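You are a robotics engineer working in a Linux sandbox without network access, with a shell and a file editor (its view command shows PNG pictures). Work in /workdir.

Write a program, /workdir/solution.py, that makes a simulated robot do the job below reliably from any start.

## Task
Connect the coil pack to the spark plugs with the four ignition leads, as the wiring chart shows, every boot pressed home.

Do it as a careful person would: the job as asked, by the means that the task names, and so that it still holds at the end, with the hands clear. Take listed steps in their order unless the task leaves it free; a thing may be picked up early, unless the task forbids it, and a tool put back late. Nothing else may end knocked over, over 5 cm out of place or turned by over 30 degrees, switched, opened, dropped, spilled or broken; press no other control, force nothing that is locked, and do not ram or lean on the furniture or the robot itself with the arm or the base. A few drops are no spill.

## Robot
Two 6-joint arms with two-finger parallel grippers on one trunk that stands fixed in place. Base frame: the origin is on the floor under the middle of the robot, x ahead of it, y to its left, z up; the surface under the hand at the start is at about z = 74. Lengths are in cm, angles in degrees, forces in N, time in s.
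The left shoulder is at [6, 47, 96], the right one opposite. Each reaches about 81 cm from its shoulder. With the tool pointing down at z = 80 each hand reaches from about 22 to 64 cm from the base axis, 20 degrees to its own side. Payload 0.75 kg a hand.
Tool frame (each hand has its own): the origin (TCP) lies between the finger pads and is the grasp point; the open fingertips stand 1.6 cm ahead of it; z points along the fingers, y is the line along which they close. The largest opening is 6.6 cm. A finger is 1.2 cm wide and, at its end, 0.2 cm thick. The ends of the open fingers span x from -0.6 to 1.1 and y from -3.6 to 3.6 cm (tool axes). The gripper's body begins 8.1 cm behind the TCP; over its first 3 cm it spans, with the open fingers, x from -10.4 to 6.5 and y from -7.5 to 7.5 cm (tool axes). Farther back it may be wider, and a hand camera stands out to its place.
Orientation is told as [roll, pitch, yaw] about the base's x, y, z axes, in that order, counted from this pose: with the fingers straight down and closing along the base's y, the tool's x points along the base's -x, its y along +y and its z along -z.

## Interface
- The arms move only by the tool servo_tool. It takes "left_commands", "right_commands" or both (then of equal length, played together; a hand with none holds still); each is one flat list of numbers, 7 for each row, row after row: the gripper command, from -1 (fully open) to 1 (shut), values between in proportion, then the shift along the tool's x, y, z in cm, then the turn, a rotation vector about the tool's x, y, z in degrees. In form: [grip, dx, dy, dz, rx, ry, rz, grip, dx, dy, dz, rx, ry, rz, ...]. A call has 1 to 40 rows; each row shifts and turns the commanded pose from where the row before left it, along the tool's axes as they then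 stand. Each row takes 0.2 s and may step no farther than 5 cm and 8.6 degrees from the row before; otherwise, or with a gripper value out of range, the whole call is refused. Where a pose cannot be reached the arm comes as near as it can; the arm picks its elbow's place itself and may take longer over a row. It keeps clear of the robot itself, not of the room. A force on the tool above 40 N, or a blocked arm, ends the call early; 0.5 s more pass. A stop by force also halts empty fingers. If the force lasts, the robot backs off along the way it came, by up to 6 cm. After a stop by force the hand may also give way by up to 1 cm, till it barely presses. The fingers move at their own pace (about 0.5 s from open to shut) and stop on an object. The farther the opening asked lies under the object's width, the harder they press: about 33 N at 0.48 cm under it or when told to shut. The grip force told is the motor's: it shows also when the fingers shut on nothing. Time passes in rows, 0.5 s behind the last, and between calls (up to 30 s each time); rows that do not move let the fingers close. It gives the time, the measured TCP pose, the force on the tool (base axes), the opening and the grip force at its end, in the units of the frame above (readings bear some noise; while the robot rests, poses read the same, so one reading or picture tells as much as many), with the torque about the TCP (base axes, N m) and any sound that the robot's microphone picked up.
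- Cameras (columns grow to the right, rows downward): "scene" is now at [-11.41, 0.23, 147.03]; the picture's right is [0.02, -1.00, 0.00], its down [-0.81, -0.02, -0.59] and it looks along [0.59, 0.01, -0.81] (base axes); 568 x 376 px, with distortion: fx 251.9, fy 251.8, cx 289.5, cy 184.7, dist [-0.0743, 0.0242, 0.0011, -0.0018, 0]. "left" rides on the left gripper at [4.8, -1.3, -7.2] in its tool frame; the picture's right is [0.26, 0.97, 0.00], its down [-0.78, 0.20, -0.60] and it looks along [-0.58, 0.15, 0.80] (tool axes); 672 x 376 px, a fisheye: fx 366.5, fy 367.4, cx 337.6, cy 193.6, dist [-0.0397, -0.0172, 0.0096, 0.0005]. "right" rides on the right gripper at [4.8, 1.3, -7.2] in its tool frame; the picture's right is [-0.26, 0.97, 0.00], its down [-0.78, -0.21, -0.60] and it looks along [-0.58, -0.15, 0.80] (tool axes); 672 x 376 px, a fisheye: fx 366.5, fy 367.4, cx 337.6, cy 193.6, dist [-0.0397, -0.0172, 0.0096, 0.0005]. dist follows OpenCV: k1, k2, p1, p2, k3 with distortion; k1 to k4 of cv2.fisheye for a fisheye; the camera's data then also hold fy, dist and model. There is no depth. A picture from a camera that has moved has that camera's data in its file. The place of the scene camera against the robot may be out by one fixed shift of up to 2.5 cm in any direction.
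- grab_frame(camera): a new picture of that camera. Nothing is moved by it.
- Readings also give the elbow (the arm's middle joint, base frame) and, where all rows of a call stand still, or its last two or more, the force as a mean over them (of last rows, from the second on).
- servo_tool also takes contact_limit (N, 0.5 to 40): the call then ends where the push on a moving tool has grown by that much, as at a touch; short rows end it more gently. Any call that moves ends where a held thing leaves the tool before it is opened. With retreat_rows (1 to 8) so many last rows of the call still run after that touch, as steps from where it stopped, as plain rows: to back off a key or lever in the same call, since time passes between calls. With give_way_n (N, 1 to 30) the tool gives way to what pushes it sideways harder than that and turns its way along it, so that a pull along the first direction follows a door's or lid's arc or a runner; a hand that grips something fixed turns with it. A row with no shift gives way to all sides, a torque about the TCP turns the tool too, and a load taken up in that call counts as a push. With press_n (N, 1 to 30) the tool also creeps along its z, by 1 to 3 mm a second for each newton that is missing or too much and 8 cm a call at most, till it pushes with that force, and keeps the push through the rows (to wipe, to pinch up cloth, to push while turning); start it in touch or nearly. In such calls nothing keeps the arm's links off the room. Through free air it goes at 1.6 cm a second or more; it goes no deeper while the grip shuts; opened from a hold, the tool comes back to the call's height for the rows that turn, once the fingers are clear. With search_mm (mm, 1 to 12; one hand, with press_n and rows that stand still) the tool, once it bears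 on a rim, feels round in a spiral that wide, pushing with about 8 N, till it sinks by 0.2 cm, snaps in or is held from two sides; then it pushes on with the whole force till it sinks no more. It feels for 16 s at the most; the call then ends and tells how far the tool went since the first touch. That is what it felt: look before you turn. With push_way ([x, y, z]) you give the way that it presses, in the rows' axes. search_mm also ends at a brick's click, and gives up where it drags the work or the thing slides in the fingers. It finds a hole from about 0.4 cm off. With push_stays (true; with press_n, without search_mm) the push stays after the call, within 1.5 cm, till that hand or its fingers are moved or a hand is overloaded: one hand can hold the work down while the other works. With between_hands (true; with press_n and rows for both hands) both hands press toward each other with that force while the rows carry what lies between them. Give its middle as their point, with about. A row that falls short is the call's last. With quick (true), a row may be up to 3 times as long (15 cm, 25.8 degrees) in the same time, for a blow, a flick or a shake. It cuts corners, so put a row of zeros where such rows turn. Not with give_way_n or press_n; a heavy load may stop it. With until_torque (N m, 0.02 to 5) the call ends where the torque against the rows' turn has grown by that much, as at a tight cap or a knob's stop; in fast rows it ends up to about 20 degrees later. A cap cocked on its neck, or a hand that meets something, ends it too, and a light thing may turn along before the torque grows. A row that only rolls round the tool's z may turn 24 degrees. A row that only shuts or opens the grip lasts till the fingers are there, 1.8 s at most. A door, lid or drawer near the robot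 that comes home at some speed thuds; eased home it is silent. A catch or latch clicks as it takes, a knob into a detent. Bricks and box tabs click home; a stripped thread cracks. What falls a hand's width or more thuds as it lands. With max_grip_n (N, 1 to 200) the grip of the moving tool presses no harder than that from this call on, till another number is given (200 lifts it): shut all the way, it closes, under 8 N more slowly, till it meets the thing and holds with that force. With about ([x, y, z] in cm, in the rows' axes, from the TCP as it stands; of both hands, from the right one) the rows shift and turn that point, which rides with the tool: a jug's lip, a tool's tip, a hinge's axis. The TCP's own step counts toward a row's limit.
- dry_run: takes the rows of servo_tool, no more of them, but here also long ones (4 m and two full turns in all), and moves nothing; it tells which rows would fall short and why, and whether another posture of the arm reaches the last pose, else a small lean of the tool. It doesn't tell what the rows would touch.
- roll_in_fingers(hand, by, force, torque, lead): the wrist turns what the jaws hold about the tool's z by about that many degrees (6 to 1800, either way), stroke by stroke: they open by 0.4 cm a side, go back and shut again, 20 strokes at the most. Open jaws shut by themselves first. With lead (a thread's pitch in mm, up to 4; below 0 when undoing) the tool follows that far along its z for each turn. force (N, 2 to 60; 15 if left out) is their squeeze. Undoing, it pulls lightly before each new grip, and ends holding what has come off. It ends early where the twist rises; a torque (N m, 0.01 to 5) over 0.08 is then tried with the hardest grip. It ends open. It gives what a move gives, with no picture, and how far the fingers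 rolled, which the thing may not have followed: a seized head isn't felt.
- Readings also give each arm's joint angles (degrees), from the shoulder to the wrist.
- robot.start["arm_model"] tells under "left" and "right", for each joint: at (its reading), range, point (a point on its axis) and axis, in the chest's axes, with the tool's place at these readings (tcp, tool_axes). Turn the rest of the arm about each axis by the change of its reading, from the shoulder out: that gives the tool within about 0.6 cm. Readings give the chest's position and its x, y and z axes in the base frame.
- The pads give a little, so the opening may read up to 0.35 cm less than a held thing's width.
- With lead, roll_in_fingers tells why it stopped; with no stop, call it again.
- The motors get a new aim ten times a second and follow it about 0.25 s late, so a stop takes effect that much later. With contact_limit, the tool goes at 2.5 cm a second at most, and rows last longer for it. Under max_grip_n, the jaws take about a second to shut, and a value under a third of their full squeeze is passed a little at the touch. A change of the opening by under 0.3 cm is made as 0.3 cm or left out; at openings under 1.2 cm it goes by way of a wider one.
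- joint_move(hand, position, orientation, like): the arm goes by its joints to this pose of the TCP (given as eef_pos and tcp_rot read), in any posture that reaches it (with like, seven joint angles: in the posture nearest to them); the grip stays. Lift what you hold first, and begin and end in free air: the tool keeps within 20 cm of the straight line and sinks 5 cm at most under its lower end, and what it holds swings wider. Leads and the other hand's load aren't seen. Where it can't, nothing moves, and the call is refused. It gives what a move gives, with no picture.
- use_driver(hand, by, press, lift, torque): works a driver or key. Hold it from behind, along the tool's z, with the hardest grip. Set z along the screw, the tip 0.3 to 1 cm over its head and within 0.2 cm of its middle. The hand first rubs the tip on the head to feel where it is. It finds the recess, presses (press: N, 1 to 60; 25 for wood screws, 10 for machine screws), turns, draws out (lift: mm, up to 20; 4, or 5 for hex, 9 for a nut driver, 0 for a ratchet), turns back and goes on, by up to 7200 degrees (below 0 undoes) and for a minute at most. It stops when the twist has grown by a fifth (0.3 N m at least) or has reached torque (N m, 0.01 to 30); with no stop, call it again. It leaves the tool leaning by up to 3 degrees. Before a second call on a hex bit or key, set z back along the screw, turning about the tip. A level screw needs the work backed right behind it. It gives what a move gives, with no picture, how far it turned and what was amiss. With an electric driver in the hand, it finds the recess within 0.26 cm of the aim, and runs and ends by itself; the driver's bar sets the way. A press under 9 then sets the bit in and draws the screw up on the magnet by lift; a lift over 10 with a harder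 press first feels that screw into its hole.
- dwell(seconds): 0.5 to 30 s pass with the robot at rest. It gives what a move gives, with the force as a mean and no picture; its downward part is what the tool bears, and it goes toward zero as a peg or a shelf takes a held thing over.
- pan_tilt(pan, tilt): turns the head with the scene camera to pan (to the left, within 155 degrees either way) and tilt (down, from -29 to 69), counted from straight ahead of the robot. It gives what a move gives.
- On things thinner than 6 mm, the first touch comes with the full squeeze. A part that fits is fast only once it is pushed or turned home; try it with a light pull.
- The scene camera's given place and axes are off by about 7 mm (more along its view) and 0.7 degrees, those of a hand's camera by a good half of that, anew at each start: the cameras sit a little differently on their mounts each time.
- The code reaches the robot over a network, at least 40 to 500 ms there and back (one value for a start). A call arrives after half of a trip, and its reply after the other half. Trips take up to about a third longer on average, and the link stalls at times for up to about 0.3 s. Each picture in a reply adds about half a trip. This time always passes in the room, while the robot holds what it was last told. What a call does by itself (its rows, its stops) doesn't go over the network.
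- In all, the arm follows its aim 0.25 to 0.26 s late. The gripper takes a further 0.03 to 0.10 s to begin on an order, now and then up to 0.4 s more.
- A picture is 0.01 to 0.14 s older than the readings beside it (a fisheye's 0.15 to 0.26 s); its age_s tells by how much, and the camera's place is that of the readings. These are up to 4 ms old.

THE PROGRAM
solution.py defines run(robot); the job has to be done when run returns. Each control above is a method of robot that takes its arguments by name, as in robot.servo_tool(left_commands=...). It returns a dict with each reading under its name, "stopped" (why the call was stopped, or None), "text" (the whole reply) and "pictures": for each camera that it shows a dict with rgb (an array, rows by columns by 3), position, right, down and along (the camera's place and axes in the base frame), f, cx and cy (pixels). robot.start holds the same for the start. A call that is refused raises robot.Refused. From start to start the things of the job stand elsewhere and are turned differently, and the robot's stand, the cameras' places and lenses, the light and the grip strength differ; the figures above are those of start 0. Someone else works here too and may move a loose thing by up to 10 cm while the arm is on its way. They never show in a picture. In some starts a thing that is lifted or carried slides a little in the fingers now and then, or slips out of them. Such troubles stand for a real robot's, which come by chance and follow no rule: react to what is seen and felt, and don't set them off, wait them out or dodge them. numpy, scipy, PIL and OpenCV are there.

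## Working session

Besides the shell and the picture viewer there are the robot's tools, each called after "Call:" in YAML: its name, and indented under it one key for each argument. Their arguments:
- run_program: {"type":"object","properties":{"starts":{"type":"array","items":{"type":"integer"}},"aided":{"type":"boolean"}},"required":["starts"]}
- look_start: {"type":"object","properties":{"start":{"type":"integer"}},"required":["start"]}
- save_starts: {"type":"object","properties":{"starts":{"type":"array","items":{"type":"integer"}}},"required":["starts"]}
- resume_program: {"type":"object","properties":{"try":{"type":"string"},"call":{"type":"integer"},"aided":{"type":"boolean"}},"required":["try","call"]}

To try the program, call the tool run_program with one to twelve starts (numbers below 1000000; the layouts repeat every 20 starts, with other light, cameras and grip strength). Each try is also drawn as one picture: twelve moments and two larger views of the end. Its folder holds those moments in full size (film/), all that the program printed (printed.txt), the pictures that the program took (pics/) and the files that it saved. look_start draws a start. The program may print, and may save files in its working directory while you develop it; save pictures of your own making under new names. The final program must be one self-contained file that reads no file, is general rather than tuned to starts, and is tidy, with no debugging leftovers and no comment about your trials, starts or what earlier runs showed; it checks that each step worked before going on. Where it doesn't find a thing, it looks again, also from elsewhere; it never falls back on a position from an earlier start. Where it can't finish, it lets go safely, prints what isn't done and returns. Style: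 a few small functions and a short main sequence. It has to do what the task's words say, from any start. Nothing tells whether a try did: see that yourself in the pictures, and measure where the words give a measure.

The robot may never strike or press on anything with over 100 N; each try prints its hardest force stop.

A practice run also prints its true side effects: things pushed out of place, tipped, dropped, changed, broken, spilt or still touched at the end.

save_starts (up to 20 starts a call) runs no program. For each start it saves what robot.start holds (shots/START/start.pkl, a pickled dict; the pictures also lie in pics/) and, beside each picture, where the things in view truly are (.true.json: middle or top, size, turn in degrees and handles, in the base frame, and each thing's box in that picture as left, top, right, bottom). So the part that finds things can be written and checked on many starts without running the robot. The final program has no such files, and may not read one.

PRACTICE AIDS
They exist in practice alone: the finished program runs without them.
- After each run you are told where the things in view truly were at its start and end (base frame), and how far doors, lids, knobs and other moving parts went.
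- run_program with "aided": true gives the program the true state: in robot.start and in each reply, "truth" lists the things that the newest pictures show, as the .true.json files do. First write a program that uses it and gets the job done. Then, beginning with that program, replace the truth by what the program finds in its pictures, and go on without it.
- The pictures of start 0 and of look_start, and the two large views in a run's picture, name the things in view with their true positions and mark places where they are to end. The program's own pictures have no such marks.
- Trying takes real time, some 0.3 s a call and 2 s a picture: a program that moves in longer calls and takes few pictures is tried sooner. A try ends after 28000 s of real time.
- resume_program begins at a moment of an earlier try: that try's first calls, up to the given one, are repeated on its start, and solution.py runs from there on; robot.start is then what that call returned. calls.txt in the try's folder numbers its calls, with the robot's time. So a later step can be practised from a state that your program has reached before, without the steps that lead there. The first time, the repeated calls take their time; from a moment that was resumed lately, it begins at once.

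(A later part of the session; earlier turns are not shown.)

```bash
cd /workdir; ls; wc -l src/*.py dev/*.py; cat src/10_geometry.py src/20_engine.py
```

```text
dev
old
pics
runs
shots
solution.py
src
start0
tmp
  198 src/10_geometry.py
  190 src/20_engine.py
  217 src/25_leads.py
  179 src/30_arm.py
  247 src/40_room.py
  199 src/50_hand.py
  115 src/60_job.py
   60 dev/aid.py
  116 dev/base0.py
   33 dev/exp1.py
   16 dev/exp10.py
    8 dev/exp11.py
   11 dev/exp12.py
   16 dev/exp2.py
   21 dev/exp3.py
   60 dev/exp4.py
   17 dev/exp5.py
   15 dev/exp6.py
   13 dev/exp7.py
   13 dev/exp8.py
   19 dev/exp9.py
   17 dev/fake.py
   20 dev/hooks.py
   49 dev/load.py
   69 dev/spy.py
 1918 total
"""Connects the coil pack to the spark plugs as the wiring chart shows.

Lengths are in cm, angles in degrees, forces in N. Poses are 4 x 4 matrices in the base frame.
"""
import itertools
from dataclasses import dataclass, field
from functools import lru_cache

import cv2
import numpy as np
from numpy.linalg import inv, norm
from scipy.optimize import least_squares, linear_sum_assignment
from scipy.spatial import cKDTree
from scipy.spatial.transform import Rotation

TABLE = 74.0
UP = np.array([0.0, 0.0, 1.0])
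TOOL_DOWN = np.diag([-1.0, 1.0, -1.0])


class Trouble(Exception):
    """A step did not work out."""


# ---------------------------------------------------------------- geometry

def unit(v):
    return np.asarray(v, float) / (norm(v, axis=-1, keepdims=True) + 1e-12)


def dot(a, b):
    return (a * b).sum(-1, keepdims=True)


def transposed(R):
    return np.swapaxes(R, -1, -2)


def spin(axis, angle):
    """The rotation about the x, y or z axis (0, 1, 2). Like most helpers here, it also takes whole arrays."""
    c, s = np.cos(np.radians(angle)), np.sin(np.radians(angle))
    i, j = (axis + 1) % 3, (axis + 2) % 3
    R = np.zeros(np.shape(angle) + (3, 3))
    R[..., axis, axis], R[..., i, i], R[..., j, j], R[..., j, i], R[..., i, j] = 1, c, c, s, -s
    return R


def turn(vector):
    return cv2.Rodrigues(np.radians(np.asarray(vector, float)))[0]


def turn_of(R):
    return Rotation.from_matrix(R).as_rotvec(degrees=True)


def pose(R, p):
    T = np.zeros(np.broadcast_shapes(np.shape(R)[:-2], np.shape(p)[:-1]) + (4, 4))
    T[..., :3, :3], T[..., :3, 3], T[..., 3, 3] = R, p, 1
    return T


def nudge(d):
    """The pose made of a rotation vector and a shift."""
    return pose(turn(d[:3]), d[3:6])


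def gap(A, B):
    """The rotation vector and shift that lead from pose A to pose B, in A's axes."""
    D = inv(A) @ B
    return np.r_[turn_of(D[:3, :3]), D[:3, 3]]


def shifted(T, by):
    return pose(T[..., :3, :3], T[..., :3, 3] + by)


def apply(T, points):
    shift = T[..., :3, 3] if T.ndim == 2 or np.ndim(points) == 1 else T[..., None, :3, 3]
    return np.asarray(points, float) @ transposed(T[..., :3, :3]) + shift


def between(A, B, step):
    """Evenly spaced poses on the straight way from A to B, without A."""
    d = gap(A, B)
    n = int(max(1, np.ceil(norm(d[3:]) / step), np.ceil(norm(d[:3]) / 6)))
    return np.array([A @ nudge(d * k / n) for k in range(1, n + 1)])


def grid(*axes):
    return np.stack(np.meshgrid(*axes, indexing="ij"), -1).reshape(-1, len(axes)).astype(float)


def box_distance(points, boxes):
    """Each point's distance from the nearest box, negative inside."""
    distance, xyz = np.inf, np.moveaxis(points, -1, 0).astype(np.float32, order="C")
    for low, high in np.float32(boxes):
        outside = np.array([np.maximum(a - x, x - b) for a, x, b in zip(low, xyz, high)])
        distance = np.minimum(distance, norm(np.maximum(outside, 0), axis=0) + np.minimum(outside.max(0), 0))
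    return distance


def short(have, want):
    """How far a measure falls short of what is wanted."""
    return np.maximum(np.subtract(want, have), 0)


def best_apart(points, scores, spacing, count):
    """The indices of the best points that keep the spacing from each other."""
    scores, chosen = np.array(scores, float), []
    while len(chosen) < count and np.isfinite(scores).any():
        chosen.append(scores.argmax())
        scores[norm(points - points[chosen[-1]], axis=-1) < spacing] = -np.inf
    return chosen


# ---------------------------------------------------------------- cameras

class View:
    """A picture together with the lens and the pose of the camera that took it."""

    def __init__(self, picture):
        self.rgb = picture["rgb"].astype(np.float32)
        self.size = np.array(self.rgb.shape[1::-1])
        self.fisheye = picture["model"] == "fisheye"
        self.k = picture["dist"]
        self.focal = np.array([picture["f"], picture["fy"]])
        self.centre = np.array([picture["cx"], picture["cy"]])
        u, _, v = np.linalg.svd(np.column_stack([picture[a] for a in ("right", "down", "along")]))
        self.T = pose(u @ v, picture["position"])
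        self.anchored = False  # whether the pose was checked against the engine's landmarks
        self.depth = np.full(self.size[::-1] // 4, 999, np.float32)  # how far each ray runs clear of known things

    @property
    def eye(self):
        return self.T[:3, 3]

    def distort(self, xy):
        k, r2 = self.k, (xy ** 2).sum(-1, keepdims=True)
        if self.fisheye:
            return xy * (1 + r2 * (k[0] + r2 * (k[1] + r2 * (k[2] + r2 * k[3]))))
        p = np.array([k[3], k[2]])
        return xy * (1 + r2 * (k[0] + r2 * (k[1] + r2 * k[4])) + 2 * (xy @ p)[..., None]) + r2 * p

    def pixels(self, points, T=None):
        T = self.T if T is None else T
        P = (np.asarray(points, float) - T[:3, 3]) @ T[:3, :3]
        xy, z = P[..., :2], P[..., 2:]
        xy = unit(xy) * np.arctan2(norm(xy, axis=-1, keepdims=True), z) if self.fisheye else xy / np.maximum(z, 1)
        return self.distort(xy) * self.focal + self.centre

    def rays(self, pixels):
        seen = (np.asarray(pixels, float) - self.centre) / self.focal
        xy = seen.copy()
        for _ in range(6):
            xy += seen - self.distort(xy)
        r = norm(xy, axis=-1, keepdims=True)
        v = [unit(xy) * np.sin(r), np.cos(r)] if self.fisheye else [xy, np.ones_like(r)]
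        return unit(np.concatenate(v, -1)) @ self.T[:3, :3].T

    def on_plane(self, pixels, point, normal=UP):
        v = self.rays(pixels)
        return self.eye + v * (((point - self.eye) @ normal) / (v @ normal))[..., None]

    def block(self, T, boxes):
        """Notes that these boxes, given in the frame T, hide what lies behind them."""
        pixels = grid(*map(range, self.depth.shape))[:, ::-1] * 4 + 1.5
        eye, rays = apply(inv(T), self.eye), self.rays(pixels) @ T[:3, :3]
        for box in boxes[[box_distance(eye, [box]) > 0.5 for box in boxes]]:
            ends = (box[:, None] - eye) / (rays + 1e-9)
            near, far = ends.min(0).max(-1), ends.max(0).min(-1)
            self.depth = np.minimum(self.depth, np.where((near < far) & (near > 0), near, 999).reshape(self.depth.shape))

    def sight(self, points):
        """The points' pixels, their size in cm a pixel, and whether they are in plain view."""
        pixels, distance = self.pixels(points), norm(points - self.eye, axis=-1)
        x, y = np.moveaxis(np.clip(pixels // 4, 0, self.size // 4 - 1).astype(int), -1, 0)
        inside = ((pixels > 1) & (pixels < self.size - 2)).all(-1)
        return pixels, distance / self.focal[0], inside & (distance < self.depth[y, x] + 0.6)


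def sample(image, pixels):
    """The image's values at fractional pixels."""
    px = np.asarray(pixels, np.float32)
    flat = np.resize(px.reshape(-1, 2), (px.size // 2048 + 1, 1024, 2))
    values = cv2.remap(image, flat, None, cv2.INTER_LINEAR, borderMode=cv2.BORDER_REPLICATE)
    return values.reshape(-1, *image.shape[2:])[:px.size // 2].reshape(px.shape[:-1] + image.shape[2:])


def peak(scores):
    """The best place in a map of scores, as an offset from its middle, and the score there."""
    y, x = np.unravel_index(scores.argmax(), scores.shape)
    if not (0 < x < scores.shape[1] - 1 and 0 < y < scores.shape[0] - 1):
        return np.zeros(2), 0.0
    w = scores[y - 1:y + 2, x - 1:x + 2].astype(float)
    mixed = (w[2, 2] + w[0, 0] - w[0, 2] - w[2, 0]) / 4
    H = [[w[1, 2] + w[1, 0] - 2 * w[1, 1] - 1e-9, mixed], [mixed, w[2, 1] + w[0, 1] - 2 * w[1, 1] - 1e-9]]
    fine = -np.linalg.solve(H, [(w[1, 2] - w[1, 0]) / 2, (w[2, 1] - w[0, 1]) / 2])
    return np.array([x, y]) + np.clip(fine, -1, 1) - (np.array(scores.shape[::-1]) - 1) / 2, w[1, 1]


# ---------------------------------------------------------------- the engine and its landmarks
# Engine frame: on the table under the middle of the plug wells, x away from the coil pack, y along the row.

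WELLS = {name: np.array([0.0, 7.0 * (1.5 - i), 7.5]) for i, name in enumerate("1234")}
TOWERS = {name: np.array([-12.5, 3.6 * (1.5 - i), 6.16]) for i, name in enumerate("ABCD")}
ENGINE_BOXES = np.array([[[-18, -17.5, -5], [9, 17.5, 0.5]], [[-6.2, -15, 0], [6.2, 15, 7.5]],
                         [[-15.6, -7.7, 0], [-10.2, 7.7, 3.95]]]
                        + [[p - [0.8, 0.8, 3], p + [0.8, 0.8, 0]] for p in TOWERS.values()])
STROKES = {
    "1": [[-46, 59, 8, 86, 5, -81], [-46, -82, 55, -82]],
    "2": [[-48, 54, -23, 83, 37, 76, 47, 27, -45, -61, -54, -82, 52, -83]],
    "3": [[-50, 61, 14, 89, 51, 40, -4, 0, 48, -23, 42, -74, -18, -85, -52, -56]],
    "4": [[33, -85, 29, 92, -66, -41, 61, -45]],
    "A": [[-49, -56, 0, 63, 50, -56], [-37, -21, 38, -20]],
    "B": [[26, 0, 42, 39, 19, 55, -43, 55, -43, -55, 32, -53, 51, -28, 28, 4, -46, 3]],
    "C": [[47, 39, 12, 60, -34, 48, -50, 0, -32, -48, 17, -58, 49, -35]],
    "D": [[41, -34, 43, 32, 14, 54, -43, 55, -43, -55, 19, -52, 48, -18, 49, 17, 41, -34]],
}


def glyph(name, width):
    """A label as an image of 100 px a cm."""
    image = np.zeros((401, 401), np.uint8)
    lines = [np.reshape(s, (-1, 2)) * [1, -1] + 200 for s in STROKES[name]]
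    return cv2.polylines(image, lines, False, 255, width).astype(np.float32)


def rings(*bands):
    """Concentric discs (radius, brightness), from the largest on, as an image of 100 px a cm."""
    image = np.zeros((401, 401), np.float32)
    for radius, value in bands:
        cv2.circle(image, (200, 200), round(radius * 100), value, -1)
    return image


@dataclass(eq=False)
class Mark:
    """A flat landmark in the engine frame."""
    name: str
    point: np.ndarray
    image: np.ndarray
    half: float
    up: tuple = (1.0, 0.0, 0.0)


MARKS = (
    [Mark("well " + n, p, rings((3, 53), (1.37, 127), (0.77, 29)), 1.6) for n, p in WELLS.items()]
    + [Mark("tower " + n, p, rings((3, 57), (0.51, 125), (0.37, 29)), 0.62) for n, p in TOWERS.items()]
    + [Mark("digit " + n, p + [-3, 0, 0], glyph(n, 36), 1.35) for n, p in WELLS.items()]
    + [Mark("letter " + n, p + [-1.9, 0, -2.21], glyph(n, 25), 0.88) for n, p in TOWERS.items()]
    + [Mark("port " + n, p + [-6, 0, -5.48], rings((3, 75), (1.18, 21)), 1.3, (0, 0, 1)) for n, p in WELLS.items()]
)


def mark_scores(view, E, mark, reach):
    """Where the mark should show, and how well it fits at each shift of up to reach pixels from there."""
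    right, up, point = E[:3, :3] @ [0, -1, 0], E[:3, :3] @ mark.up, apply(E, mark.point)
    normal, distance = np.cross(right, up), norm(view.eye - point)
    middle = view.pixels(point)
    corners = view.pixels(point + mark.half * grid((-1, 1), (-1, 1)) @ [right, up])
    low, high = np.floor(corners.min(0)).astype(int), np.ceil(corners.max(0)).astype(int) + 1
    if (view.eye - point) @ normal < 0.25 * distance or (low < -reach).any() or (high > view.size + reach).any():
        return None
    px = np.stack(np.meshgrid(*map(np.arange, low, high)), -1)
    uv = (view.on_plane(px, point, normal) - point) @ np.column_stack([right, -up])
    mask = (np.abs(uv).max(-1) < mark.half) & (norm(uv, axis=-1) < 1.15 * mark.half)
    smooth = cv2.GaussianBlur(mark.image, (0, 0), 50 * distance / view.focal[0])
    template = cv2.GaussianBlur(sample(smooth, uv * 100 + 200), (0, 0), 0.7)
    green = cv2.copyMakeBorder(view.rgb[..., 1], *[2 * reach] * 4, cv2.BORDER_CONSTANT, value=40)
    window = green[low[1] + reach:high[1] + 3 * reach, low[0] + reach:high[0] + 3 * reach]
    scores = cv2.matchTemplate(window, template, cv2.TM_CCOEFF_NORMED, mask=mask.astype(np.float32))
    return middle, np.where(np.abs(scores) < 1.001, scores, 0)


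def match_near(view, E, reach):
    """The marks that show within reach pixels of their expected places."""
    found = {}
    for mark in MARKS:
        result = mark_scores(view, E, mark, reach)
        if result:
            offset, score = peak(result[1])
            if score > 0.85 and view.sight(apply(E, mark.point + [-0.2, 0, 0.2]))[2]:
                found[mark] = result[0] + offset
    return found


def match_wide(view, E, reach=90):
    """The labels and wells, found by the turn and shift of the picture that most of them agree on."""
    hits = []
    for mark in MARKS:
        result = mark.name.startswith(("well", "digit", "letter")) and mark_scores(view, E, mark, reach)
        if result:
            middle, scores = result
            for y, x in np.argwhere((scores == cv2.dilate(scores, np.ones((15, 15)))) & (scores > 0.7)):
                hits.append((mark, complex(*middle), complex(*(middle + [x - reach, y - reach])), scores[y, x]))
    hits = sorted(hits, key=lambda h: -h[3])[:60]
    best = {}
    for a, b in itertools.combinations(hits, 2):
        scale = (a[2] - b[2]) / (a[1] - b[1]) if abs(a[1] - b[1]) > 40 else 0
        if abs(scale - 1) < 0.25:
            agreed = {h[0]: h for h in hits[::-1] if abs(a[2] + scale * (h[1] - a[1]) - h[2]) < 9}
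            best = max(best, agreed, key=lambda d: sum(h[3] ** 2 for h in d.values()))
    return {mark: np.array([h[2].real, h[2].imag]) for mark, h in best.items()}


def fit_camera(view, E, found, guess, doubt):
    """Moves the view's camera to fit the marks, within the doubt (degrees, cm) of the guess. Returns the Jacobian."""
    points, seen = apply(E, [m.point for m in found]), np.array(list(found.values()))
    fit = least_squares(lambda d: np.r_[(view.pixels(points, guess @ nudge(d)) - seen).ravel() / 0.25,
                                        d / np.repeat(doubt, 3)], np.zeros(6), loss="soft_l1")
    view.T = guess @ nudge(fit.x)
    return fit.jac


def register(view, E, rough):
    """Sets the view's camera by the engine's marks. Returns the pose's covariance, or None with too few marks."""
    guess, doubt, least = (view.T, (4, 2), 6) if rough else (view.T, (0.4, 0.15), 3)
    found = match_wide(view, E) if rough else {}
    if len(found) >= 4:
        fit_camera(view, E, found, guess, doubt)
    for reach in (9, 3):
        found = match_near(view, E, reach)
        if len(found) < least:
            view.T = guess
            return None
        J = fit_camera(view, E, found, guess, doubt)
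    view.anchored = True
    return inv(J.T @ J)


def spot_engine(view):
    """The rough pose of the engine, from its red cover in a scene picture."""
    r, g, b = view.rgb.transpose(2, 0, 1)
    count, labels = cv2.connectedComponents(((r > 1.8 * g) & (r > 1.8 * b) & (r > 45)).astype(np.uint8))
    covers = []
    for i in range(1, count):
        points = view.on_plane(np.argwhere(labels == i)[:, ::-1], UP * (TABLE + 7.5))
        low, high = np.percentile(points, [2, 98], axis=0)
        middle = (low + high) / 2
        if 25 < middle[0] < 70 and abs(middle[1]) < 30 and 20 < high[1] - low[1] < 36 and 6 < high[0] - low[0] < 20:
            covers.append((len(points), middle[0] + 3.5, middle[1]))
    return pose(np.eye(3), [*max(covers)[1:], TABLE]) if covers else None


# ---------------------------------------------------------------- the wiring chart
# Chart frame: at the middle of the board's lower edge, x into the board, y to the left, z up along it.

CHART_BOX = np.array([[[0, -21, 0], [8, 21, 30]]])
CHART_DOTS = np.array([[0, 9.25 - 8.3 * i, 20.0] for i in range(4)] + [[0, 5.3 - 5.85 * i, 6.3] for i in range(4)])


def chart_pose(x, y, yaw):
    return pose(spin(2, yaw) @ spin(1, 28), [x, y, TABLE])


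def white_dots(view, C):
    """The pixels of the white discs that carry the chart's labels, and their places on a board at the pose C."""
    pale = cv2.GaussianBlur(view.rgb.min(-1), (0, 0), 0.8)
    contours, _ = cv2.findContours((pale > 0.68 * np.percentile(pale, 95)).astype(np.uint8), cv2.RETR_LIST,
                                   cv2.CHAIN_APPROX_NONE)
    dots = []
    for contour in (c for c in contours if len(c) > 40):
        rim = apply(inv(C), view.on_plane(contour[:, 0], C[:3, 3], C[:3, 0]))
        radii = norm(rim - rim.mean(0), axis=-1)
        if 1.7 < radii.mean() < 3.1 and radii.std() < 0.07 * radii.mean():
            dots.append([*cv2.fitEllipse(contour)[0], *rim.mean(0)])
    return np.hsplit(np.reshape(dots, (-1, 5)), [2])


def read_chart(view, pixels, places, C):
    """The tower for each well, by the blue lines between the eight discs, and the chart's pose; None if unclear."""
    if len(pixels) != 8:
        return None
    pixels = pixels[np.lexsort([-places[:, 1], places[:, 2] < np.median(places[:, 2])])]
    fit = least_squares(lambda x: (view.pixels(apply(chart_pose(*x[:3]) @ nudge(np.r_[x[3:], 0, 0, 0, 0]), CHART_DOTS))
                                   - pixels).ravel(), [*C[:2, 3], 0, 0, 0])
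    C = chart_pose(*fit.x[:3])
    dots = view.on_plane(pixels, C[:3, 3], C[:3, 0])
    r, _, b = cv2.GaussianBlur(view.rgb, (0, 0), 0.7).transpose(2, 0, 1)
    blueness, stub = (b - r) / (b + r + 20), 3.8 * C[:3, 2]
    inked = np.zeros((4, 4))
    for i, j in itertools.product(range(4), repeat=2):
        line = np.linspace(dots[i] - stub, dots[4 + j] + stub, 40)[:, None] + grid([0], *[(-0.2, 0, 0.2)] * 2) @ C[:3, :3].T
        inked[i, j] = (sample(blueness, view.pixels(line)).max(1) > 0.12).mean()
    wells, towers = linear_sum_assignment(-inked)
    if np.abs(fit.fun).max() > 8 or inked[wells, towers].min() < 0.85:
        return None
    return {"1234"[i]: "ABCD"[j] for i, j in zip(wells, towers)}, C
```

```bash
cd /workdir; cat src/25_leads.py
```

```text
# ---------------------------------------------------------------- finding the leads

CABLE_RADIUS = 0.35
CABLE_LENGTH = 36


@dataclass(eq=False)
class Kind:
    """The shape of a boot. Places along it count from its tip."""
    name: str
    sections: tuple  # from, to, radius: the part that goes in, the part to hold, the neck
    colours: tuple  # place, radius, colour
    tilts: tuple  # how far the fingers may lean toward its tip, the best first

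    def __post_init__(self):
        (_, self.depth, thin), (_, _, self.radius), (_, self.length, neck) = self.sections
        self.grip = self.sections[1][1] - 0.65
        sides = [(t, r, a, 0) for t0, t1, r in self.sections for t in np.linspace(t0 + 0.1, t1 - 0.1, 6) for a in (-90, 90)]
        rims = [(0.05, 0.72 * thin, a, 1) for a in (-45, -25, -8, 8, 25, 45)]
        rims += [(self.depth, self.radius, a, 1) for a in (-65, -52, -40, 40, 52, 65)]
        self.outline = np.array(sides + rims + [(self.length, neck, a, 2) for a in (-40, -15, 15, 40)]).T


BLACK = Kind("long black", ((0.2, 4.75, 0.71), (4.75, 6.8, 1.29), (7.25, 8.2, 0.46)),
             ((0.7, 0.7, "dark"), (2.2, 0.7, "dark"), (3.7, 0.7, "dark"), (5.4, 0.95, "dark"), (6.2, 0.95, "dark"),
              (8.6, 0.35, "blue"), (9.4, 0.35, "blue")), (35, 39, 28, 22))
GREY = Kind("short grey", ((0.15, 1.35, 0.31), (1.35, 3.7, 0.85), (4.1, 5.2, 0.5)),
            ((0.4, 0.25, "brass"), (0.8, 0.25, "brass"), (2.2, 0.7, "plain"), (3.2, 0.7, "plain"), (4.5, 0.45, "plain"),
             (5.6, 0.35, "blue"), (6.4, 0.35, "blue")), (37, 43, 50, 30, 22))


@dataclass(eq=False)
class Boot:
    kind: Kind
    tip: np.ndarray
    way: np.ndarray  # from the cable toward the tip
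    score: float = 0.0
    squash: np.ndarray = field(default_factory=lambda: np.eye(3))  # how a grip flattens it

    def at(self, place):
        return self.tip - np.multiply.outer(place, self.way)

    @property
    def middle(self):
        return self.at(self.kind.grip)

    @property
    def across(self):
        return np.linalg.svd(self.way[None])[2][1:]

    def moved(self, T):
        return Boot(self.kind, apply(T, self.tip), T[:3, :3] @ self.way, self.score)

    def points(self):
        """Points a cable's radius under the surface."""
        ring = spin(2, np.arange(0, 360, 45))[:, 0, :2] @ self.across
        return np.vstack([self.at(t) + ring * (r - CABLE_RADIUS)
                          for t0, t1, r in self.kind.sections for t in np.arange(t0 + 0.3, t1, 0.7)])


@dataclass(eq=False)
class Lead:
    black: Boot
    cable: np.ndarray  # from the black boot on
    grey: Boot = None

    def moved(self, T):
        return Lead(self.black.moved(T), apply(T, self.cable), self.grey and self.grey.moved(T))

    def points(self, aimed_at=None, carried=None):
        """Points all over the lead, without a boot that the hand is after and without what a carried boot drags along."""
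        boots, cable = [boot for boot in (self.black, self.grey) if boot], self.cable
        if carried is self.black:
            return np.zeros((0, 3))
        if carried in boots:
            boots, cable = boots[:1], cable[:6]
        if aimed_at in boots:
            boots.remove(aimed_at)
            cable = cable[norm(cable - aimed_at.at(aimed_at.kind.length), axis=-1) > 2.5]
        return np.vstack([cable] + [boot.points() for boot in boots])

    def course(self):
        """The middle line from tip to tip, five points a cm."""
        line = np.vstack([self.black.at(np.arange(8.0)), self.cable] + ([self.grey.at(np.arange(4.0, -1, -1))] if self.grey else []))
        return np.linspace(line[:-1], line[1:], 5, endpoint=False, axis=1).reshape(-1, 3)


@lru_cache(maxsize=40)
def colour_map(view, colour):
    """How many pixels deep each pixel lies in a patch of the colour; negative outside."""
    r, g, b = cv2.GaussianBlur(view.rgb, (0, 0), 0.7).transpose(2, 0, 1)
    warmth = (r - b) / (r + b + 20)
    mask = {"blue": warmth < -0.2, "brass": (warmth > 0.33) & (g > 0.62 * r), "plain": np.abs(warmth + 0.02) < 0.1,
            "dark": (np.abs(warmth) < 0.2) & (g < 95)}[colour]
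    inside, outside = (cv2.distanceTransform(m.astype(np.uint8), cv2.DIST_L2, 5) for m in (mask, ~mask))
    return cv2.GaussianBlur(np.minimum(inside, 99) - np.minimum(outside, 99), (0, 0), 0.7)


@lru_cache(maxsize=20)
def edge_map(view, blur):
    """Thin edges, smeared by blur pixels, as vectors at twice the angle of their normals."""
    image = cv2.GaussianBlur(16 * np.sqrt(view.rgb), (0, 0), 1.0)
    gradient = cv2.Sobel(image, -1, 1, 0) + 1j * cv2.Sobel(image, -1, 0, 1)
    doubled = (gradient ** 2).mean(-1)
    slope = np.sqrt(doubled) * 16
    thin = cv2.Canny(slope.real.astype(np.int16), slope.imag.astype(np.int16), 80, 120, L2gradient=True) > 0
    edges = thin * doubled / (np.abs(doubled) + 20 ** 2)
    return cv2.GaussianBlur(np.dstack([edges.real, edges.imag]).astype(np.float32), (0, 0), blur) * 2.5 * blur


def evidence(views, points, radius, colour):
    """How well the views agree that a rod of this colour runs through the points: from -2 to 1."""
    total = 0
    for view in views:
        pixels, scale, seen = view.sight(points)
        value = np.clip(sample(colour_map(view, colour), pixels) * scale / radius, -2, 1)
        if colour == "blue":
            value = np.maximum(value, np.where(sample(colour_map(view, "dark"), pixels) > 0, -0.7, -2))
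        total = total + np.stack([value * seen, seen])
    return total[0] / np.maximum(total[1] + 0.5, 2.5)


def colour_score(views, kind, tips, ways):
    return np.mean([evidence(views, tips - t * ways, r, colour) for t, r, colour in kind.colours], 0)


def edge_score(view, kind, tips, ways, blur, squash=np.eye(3)):
    """The share of the boot's outline that lies on edges of the picture, smeared by blur cm."""
    t, r, angle, role = kind.outline[..., None]
    tips, ways = tips[:, None], ways[:, None]
    axis = tips - t * ways
    to_eye = view.eye - axis
    near = (to_eye - ways * dot(to_eye, ways)) @ inv(squash)
    angle = np.where(role == 0, np.sign(angle) * np.arccos(r / np.maximum(norm(near, axis=-1, keepdims=True), 2)),
                     np.radians(angle))
    near = unit(near) * np.where((role == 1) & (dot(to_eye, ways) > 0), -1, 1)
    side = np.cross(ways, near)
    points = axis + r * (near * np.cos(angle) + side * np.sin(angle)) @ squash
    along = np.where(role == 0, ways, (side * np.cos(angle) - near * np.sin(angle)) @ squash)
    pixels, scale, seen = view.sight(points)
    u, v = np.moveaxis(unit(view.pixels(points + 0.05 * along) - pixels), -1, 0)
    edges = sample(edge_map(view, max(1, round(blur / np.median(scale)))), pixels)
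    return (np.minimum(edges[..., 0] * (v * v - u * u) - edges[..., 1] * 2 * u * v, 1) * seen).mean(-1)


def fit_boot(views, boot, cm=0.3, degrees=8, prior=None):
    """The pose near the given one that best fits the pictures, found by narrowing random search."""
    kind, random = boot.kind, np.random.default_rng(0)
    mean, spread = np.zeros(5), np.diag([cm] * 3 + [np.radians(degrees)] * 2) ** 2
    for blur in np.repeat([0.25, 0.12, 0.06], 5):
        x = random.multivariate_normal(mean, spread, 200)
        ways = unit(boot.way + x[:, 3:] @ boot.across)
        tips = boot.middle + x[:, :3] + kind.grip * ways
        scores = 0.4 * colour_score(views, kind, tips, ways) + (prior(tips, ways) if prior else 0)
        scores += np.sort([edge_score(view, kind, tips, ways, blur, boot.squash) for view in views], 0)[-4:].mean(0)
        elite = x[np.argsort(scores)[-30:]]
        mean, spread = elite.mean(0), 0.3 * spread + 0.7 * (elite - mean).T @ (elite - mean) / 30
    return Boot(kind, tips[scores.argmax()], ways[scores.argmax()], scores.max())


def blue_cloud(views, low, high):
    """Points on cables within a box."""
    points = grid(*map(np.arange, low, high, [0.75] * 3))
    points = points[evidence(views, points, CABLE_RADIUS, "blue") > -0.3]
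    points = (points[:, None] + grid(*[(-0.25, 0, 0.25)] * 3)).reshape(-1, 3)
    scores = evidence(views, points, CABLE_RADIUS, "blue")
    return points[scores > 0.25][best_apart(points[scores > 0.25], scores[scores > 0.25], 0.55, 600)]


def directions(count):
    """Unit vectors spread evenly over the sphere."""
    z, angle = np.linspace(-1, 1, count), np.arange(count) * np.pi * (3 - 5 ** 0.5)
    return np.column_stack([np.sqrt(1 - z * z) * np.cos(angle), np.sqrt(1 - z * z) * np.sin(angle), z])


def find_boots(views, kind, cloud, least=0.45):
    """The boots of this kind in which cables of the cloud end."""
    ways = np.tile(directions(400), (len(cloud), 1))
    tips = np.repeat(cloud, 400, 0) + (kind.length + 0.4) * ways
    scores = np.zeros(len(tips))
    for t, r, colour in kind.colours[::-1]:
        scores += evidence(views, tips - t * ways, r, colour)
        keep = np.argsort(scores)[-max(len(scores) // 2, 500):]
        tips, ways, scores = tips[keep], ways[keep], scores[keep]
    scores = scores / len(kind.colours) + np.mean([edge_score(view, kind, tips, ways, 0.25) for view in views], 0)
    seeds = [i for i in best_apart(tips - kind.grip * ways, scores, 1.5, 6) if scores[i] > 0.2]
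    boots = [fit_boot(views, Boot(kind, tips[i], ways[i])) for i in seeds]
    order = best_apart(np.array([b.middle for b in boots]), [b.score for b in boots], 1.6 * kind.radius, 6)
    return [boots[i] for i in order if boots[i].score > least]


def trace(views, black, greys):
    """The lead that begins in a black boot: its cable, a point a cm, and which of the grey boots it ends in."""
    bends = np.vstack([[0, 0, 0], 0.15 * directions(14), 0.33 * directions(30), 0.55 * directions(40)])
    paths, ways, scores = black.at(black.kind.length)[None, None], -black.way[None], np.zeros(1)
    endings = []
    for length in range(1, CABLE_LENGTH + 3):
        onward = unit(ways[:, None] + bends)
        points = paths[:, -1:] + onward
        gain = evidence(views, points, CABLE_RADIUS, "blue") - 3 * (1 - dot(onward, ways[:, None])[..., 0])
        gain -= 3 * np.maximum(TABLE - points[..., 2], 0)
        if length > 5:
            gain -= (norm(points[:, :, None] - paths[:, None, :-4], axis=-1) < 0.6).any(-1)
        scores = (scores[:, None] + gain).ravel()
        points, onward = points.reshape(-1, 3), onward.reshape(-1, 3)
        keep = np.argsort(scores)[-2500:]
        keep = keep[best_apart(np.c_[points, onward][keep], scores[keep], 0.35, 80)]
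        paths = np.concatenate([paths[keep // len(bends)], points[keep, None]], 1)
        ways, scores = onward[keep], scores[keep]
        for grey in greys if length >= CABLE_LENGTH - 2 else ():
            miss = norm(paths[:, -1] - grey.at(grey.kind.length), axis=-1) + norm(ways - grey.way, axis=-1)
            endings += [(scores[i] - 3 * miss[i], paths[i], grey) for i in np.flatnonzero(miss < 1.5)]
        if length == CABLE_LENGTH:
            endings.append((scores[0] - 12, paths[0], None))
    return Lead(black, *max(endings, key=lambda e: e[0])[1:])
```

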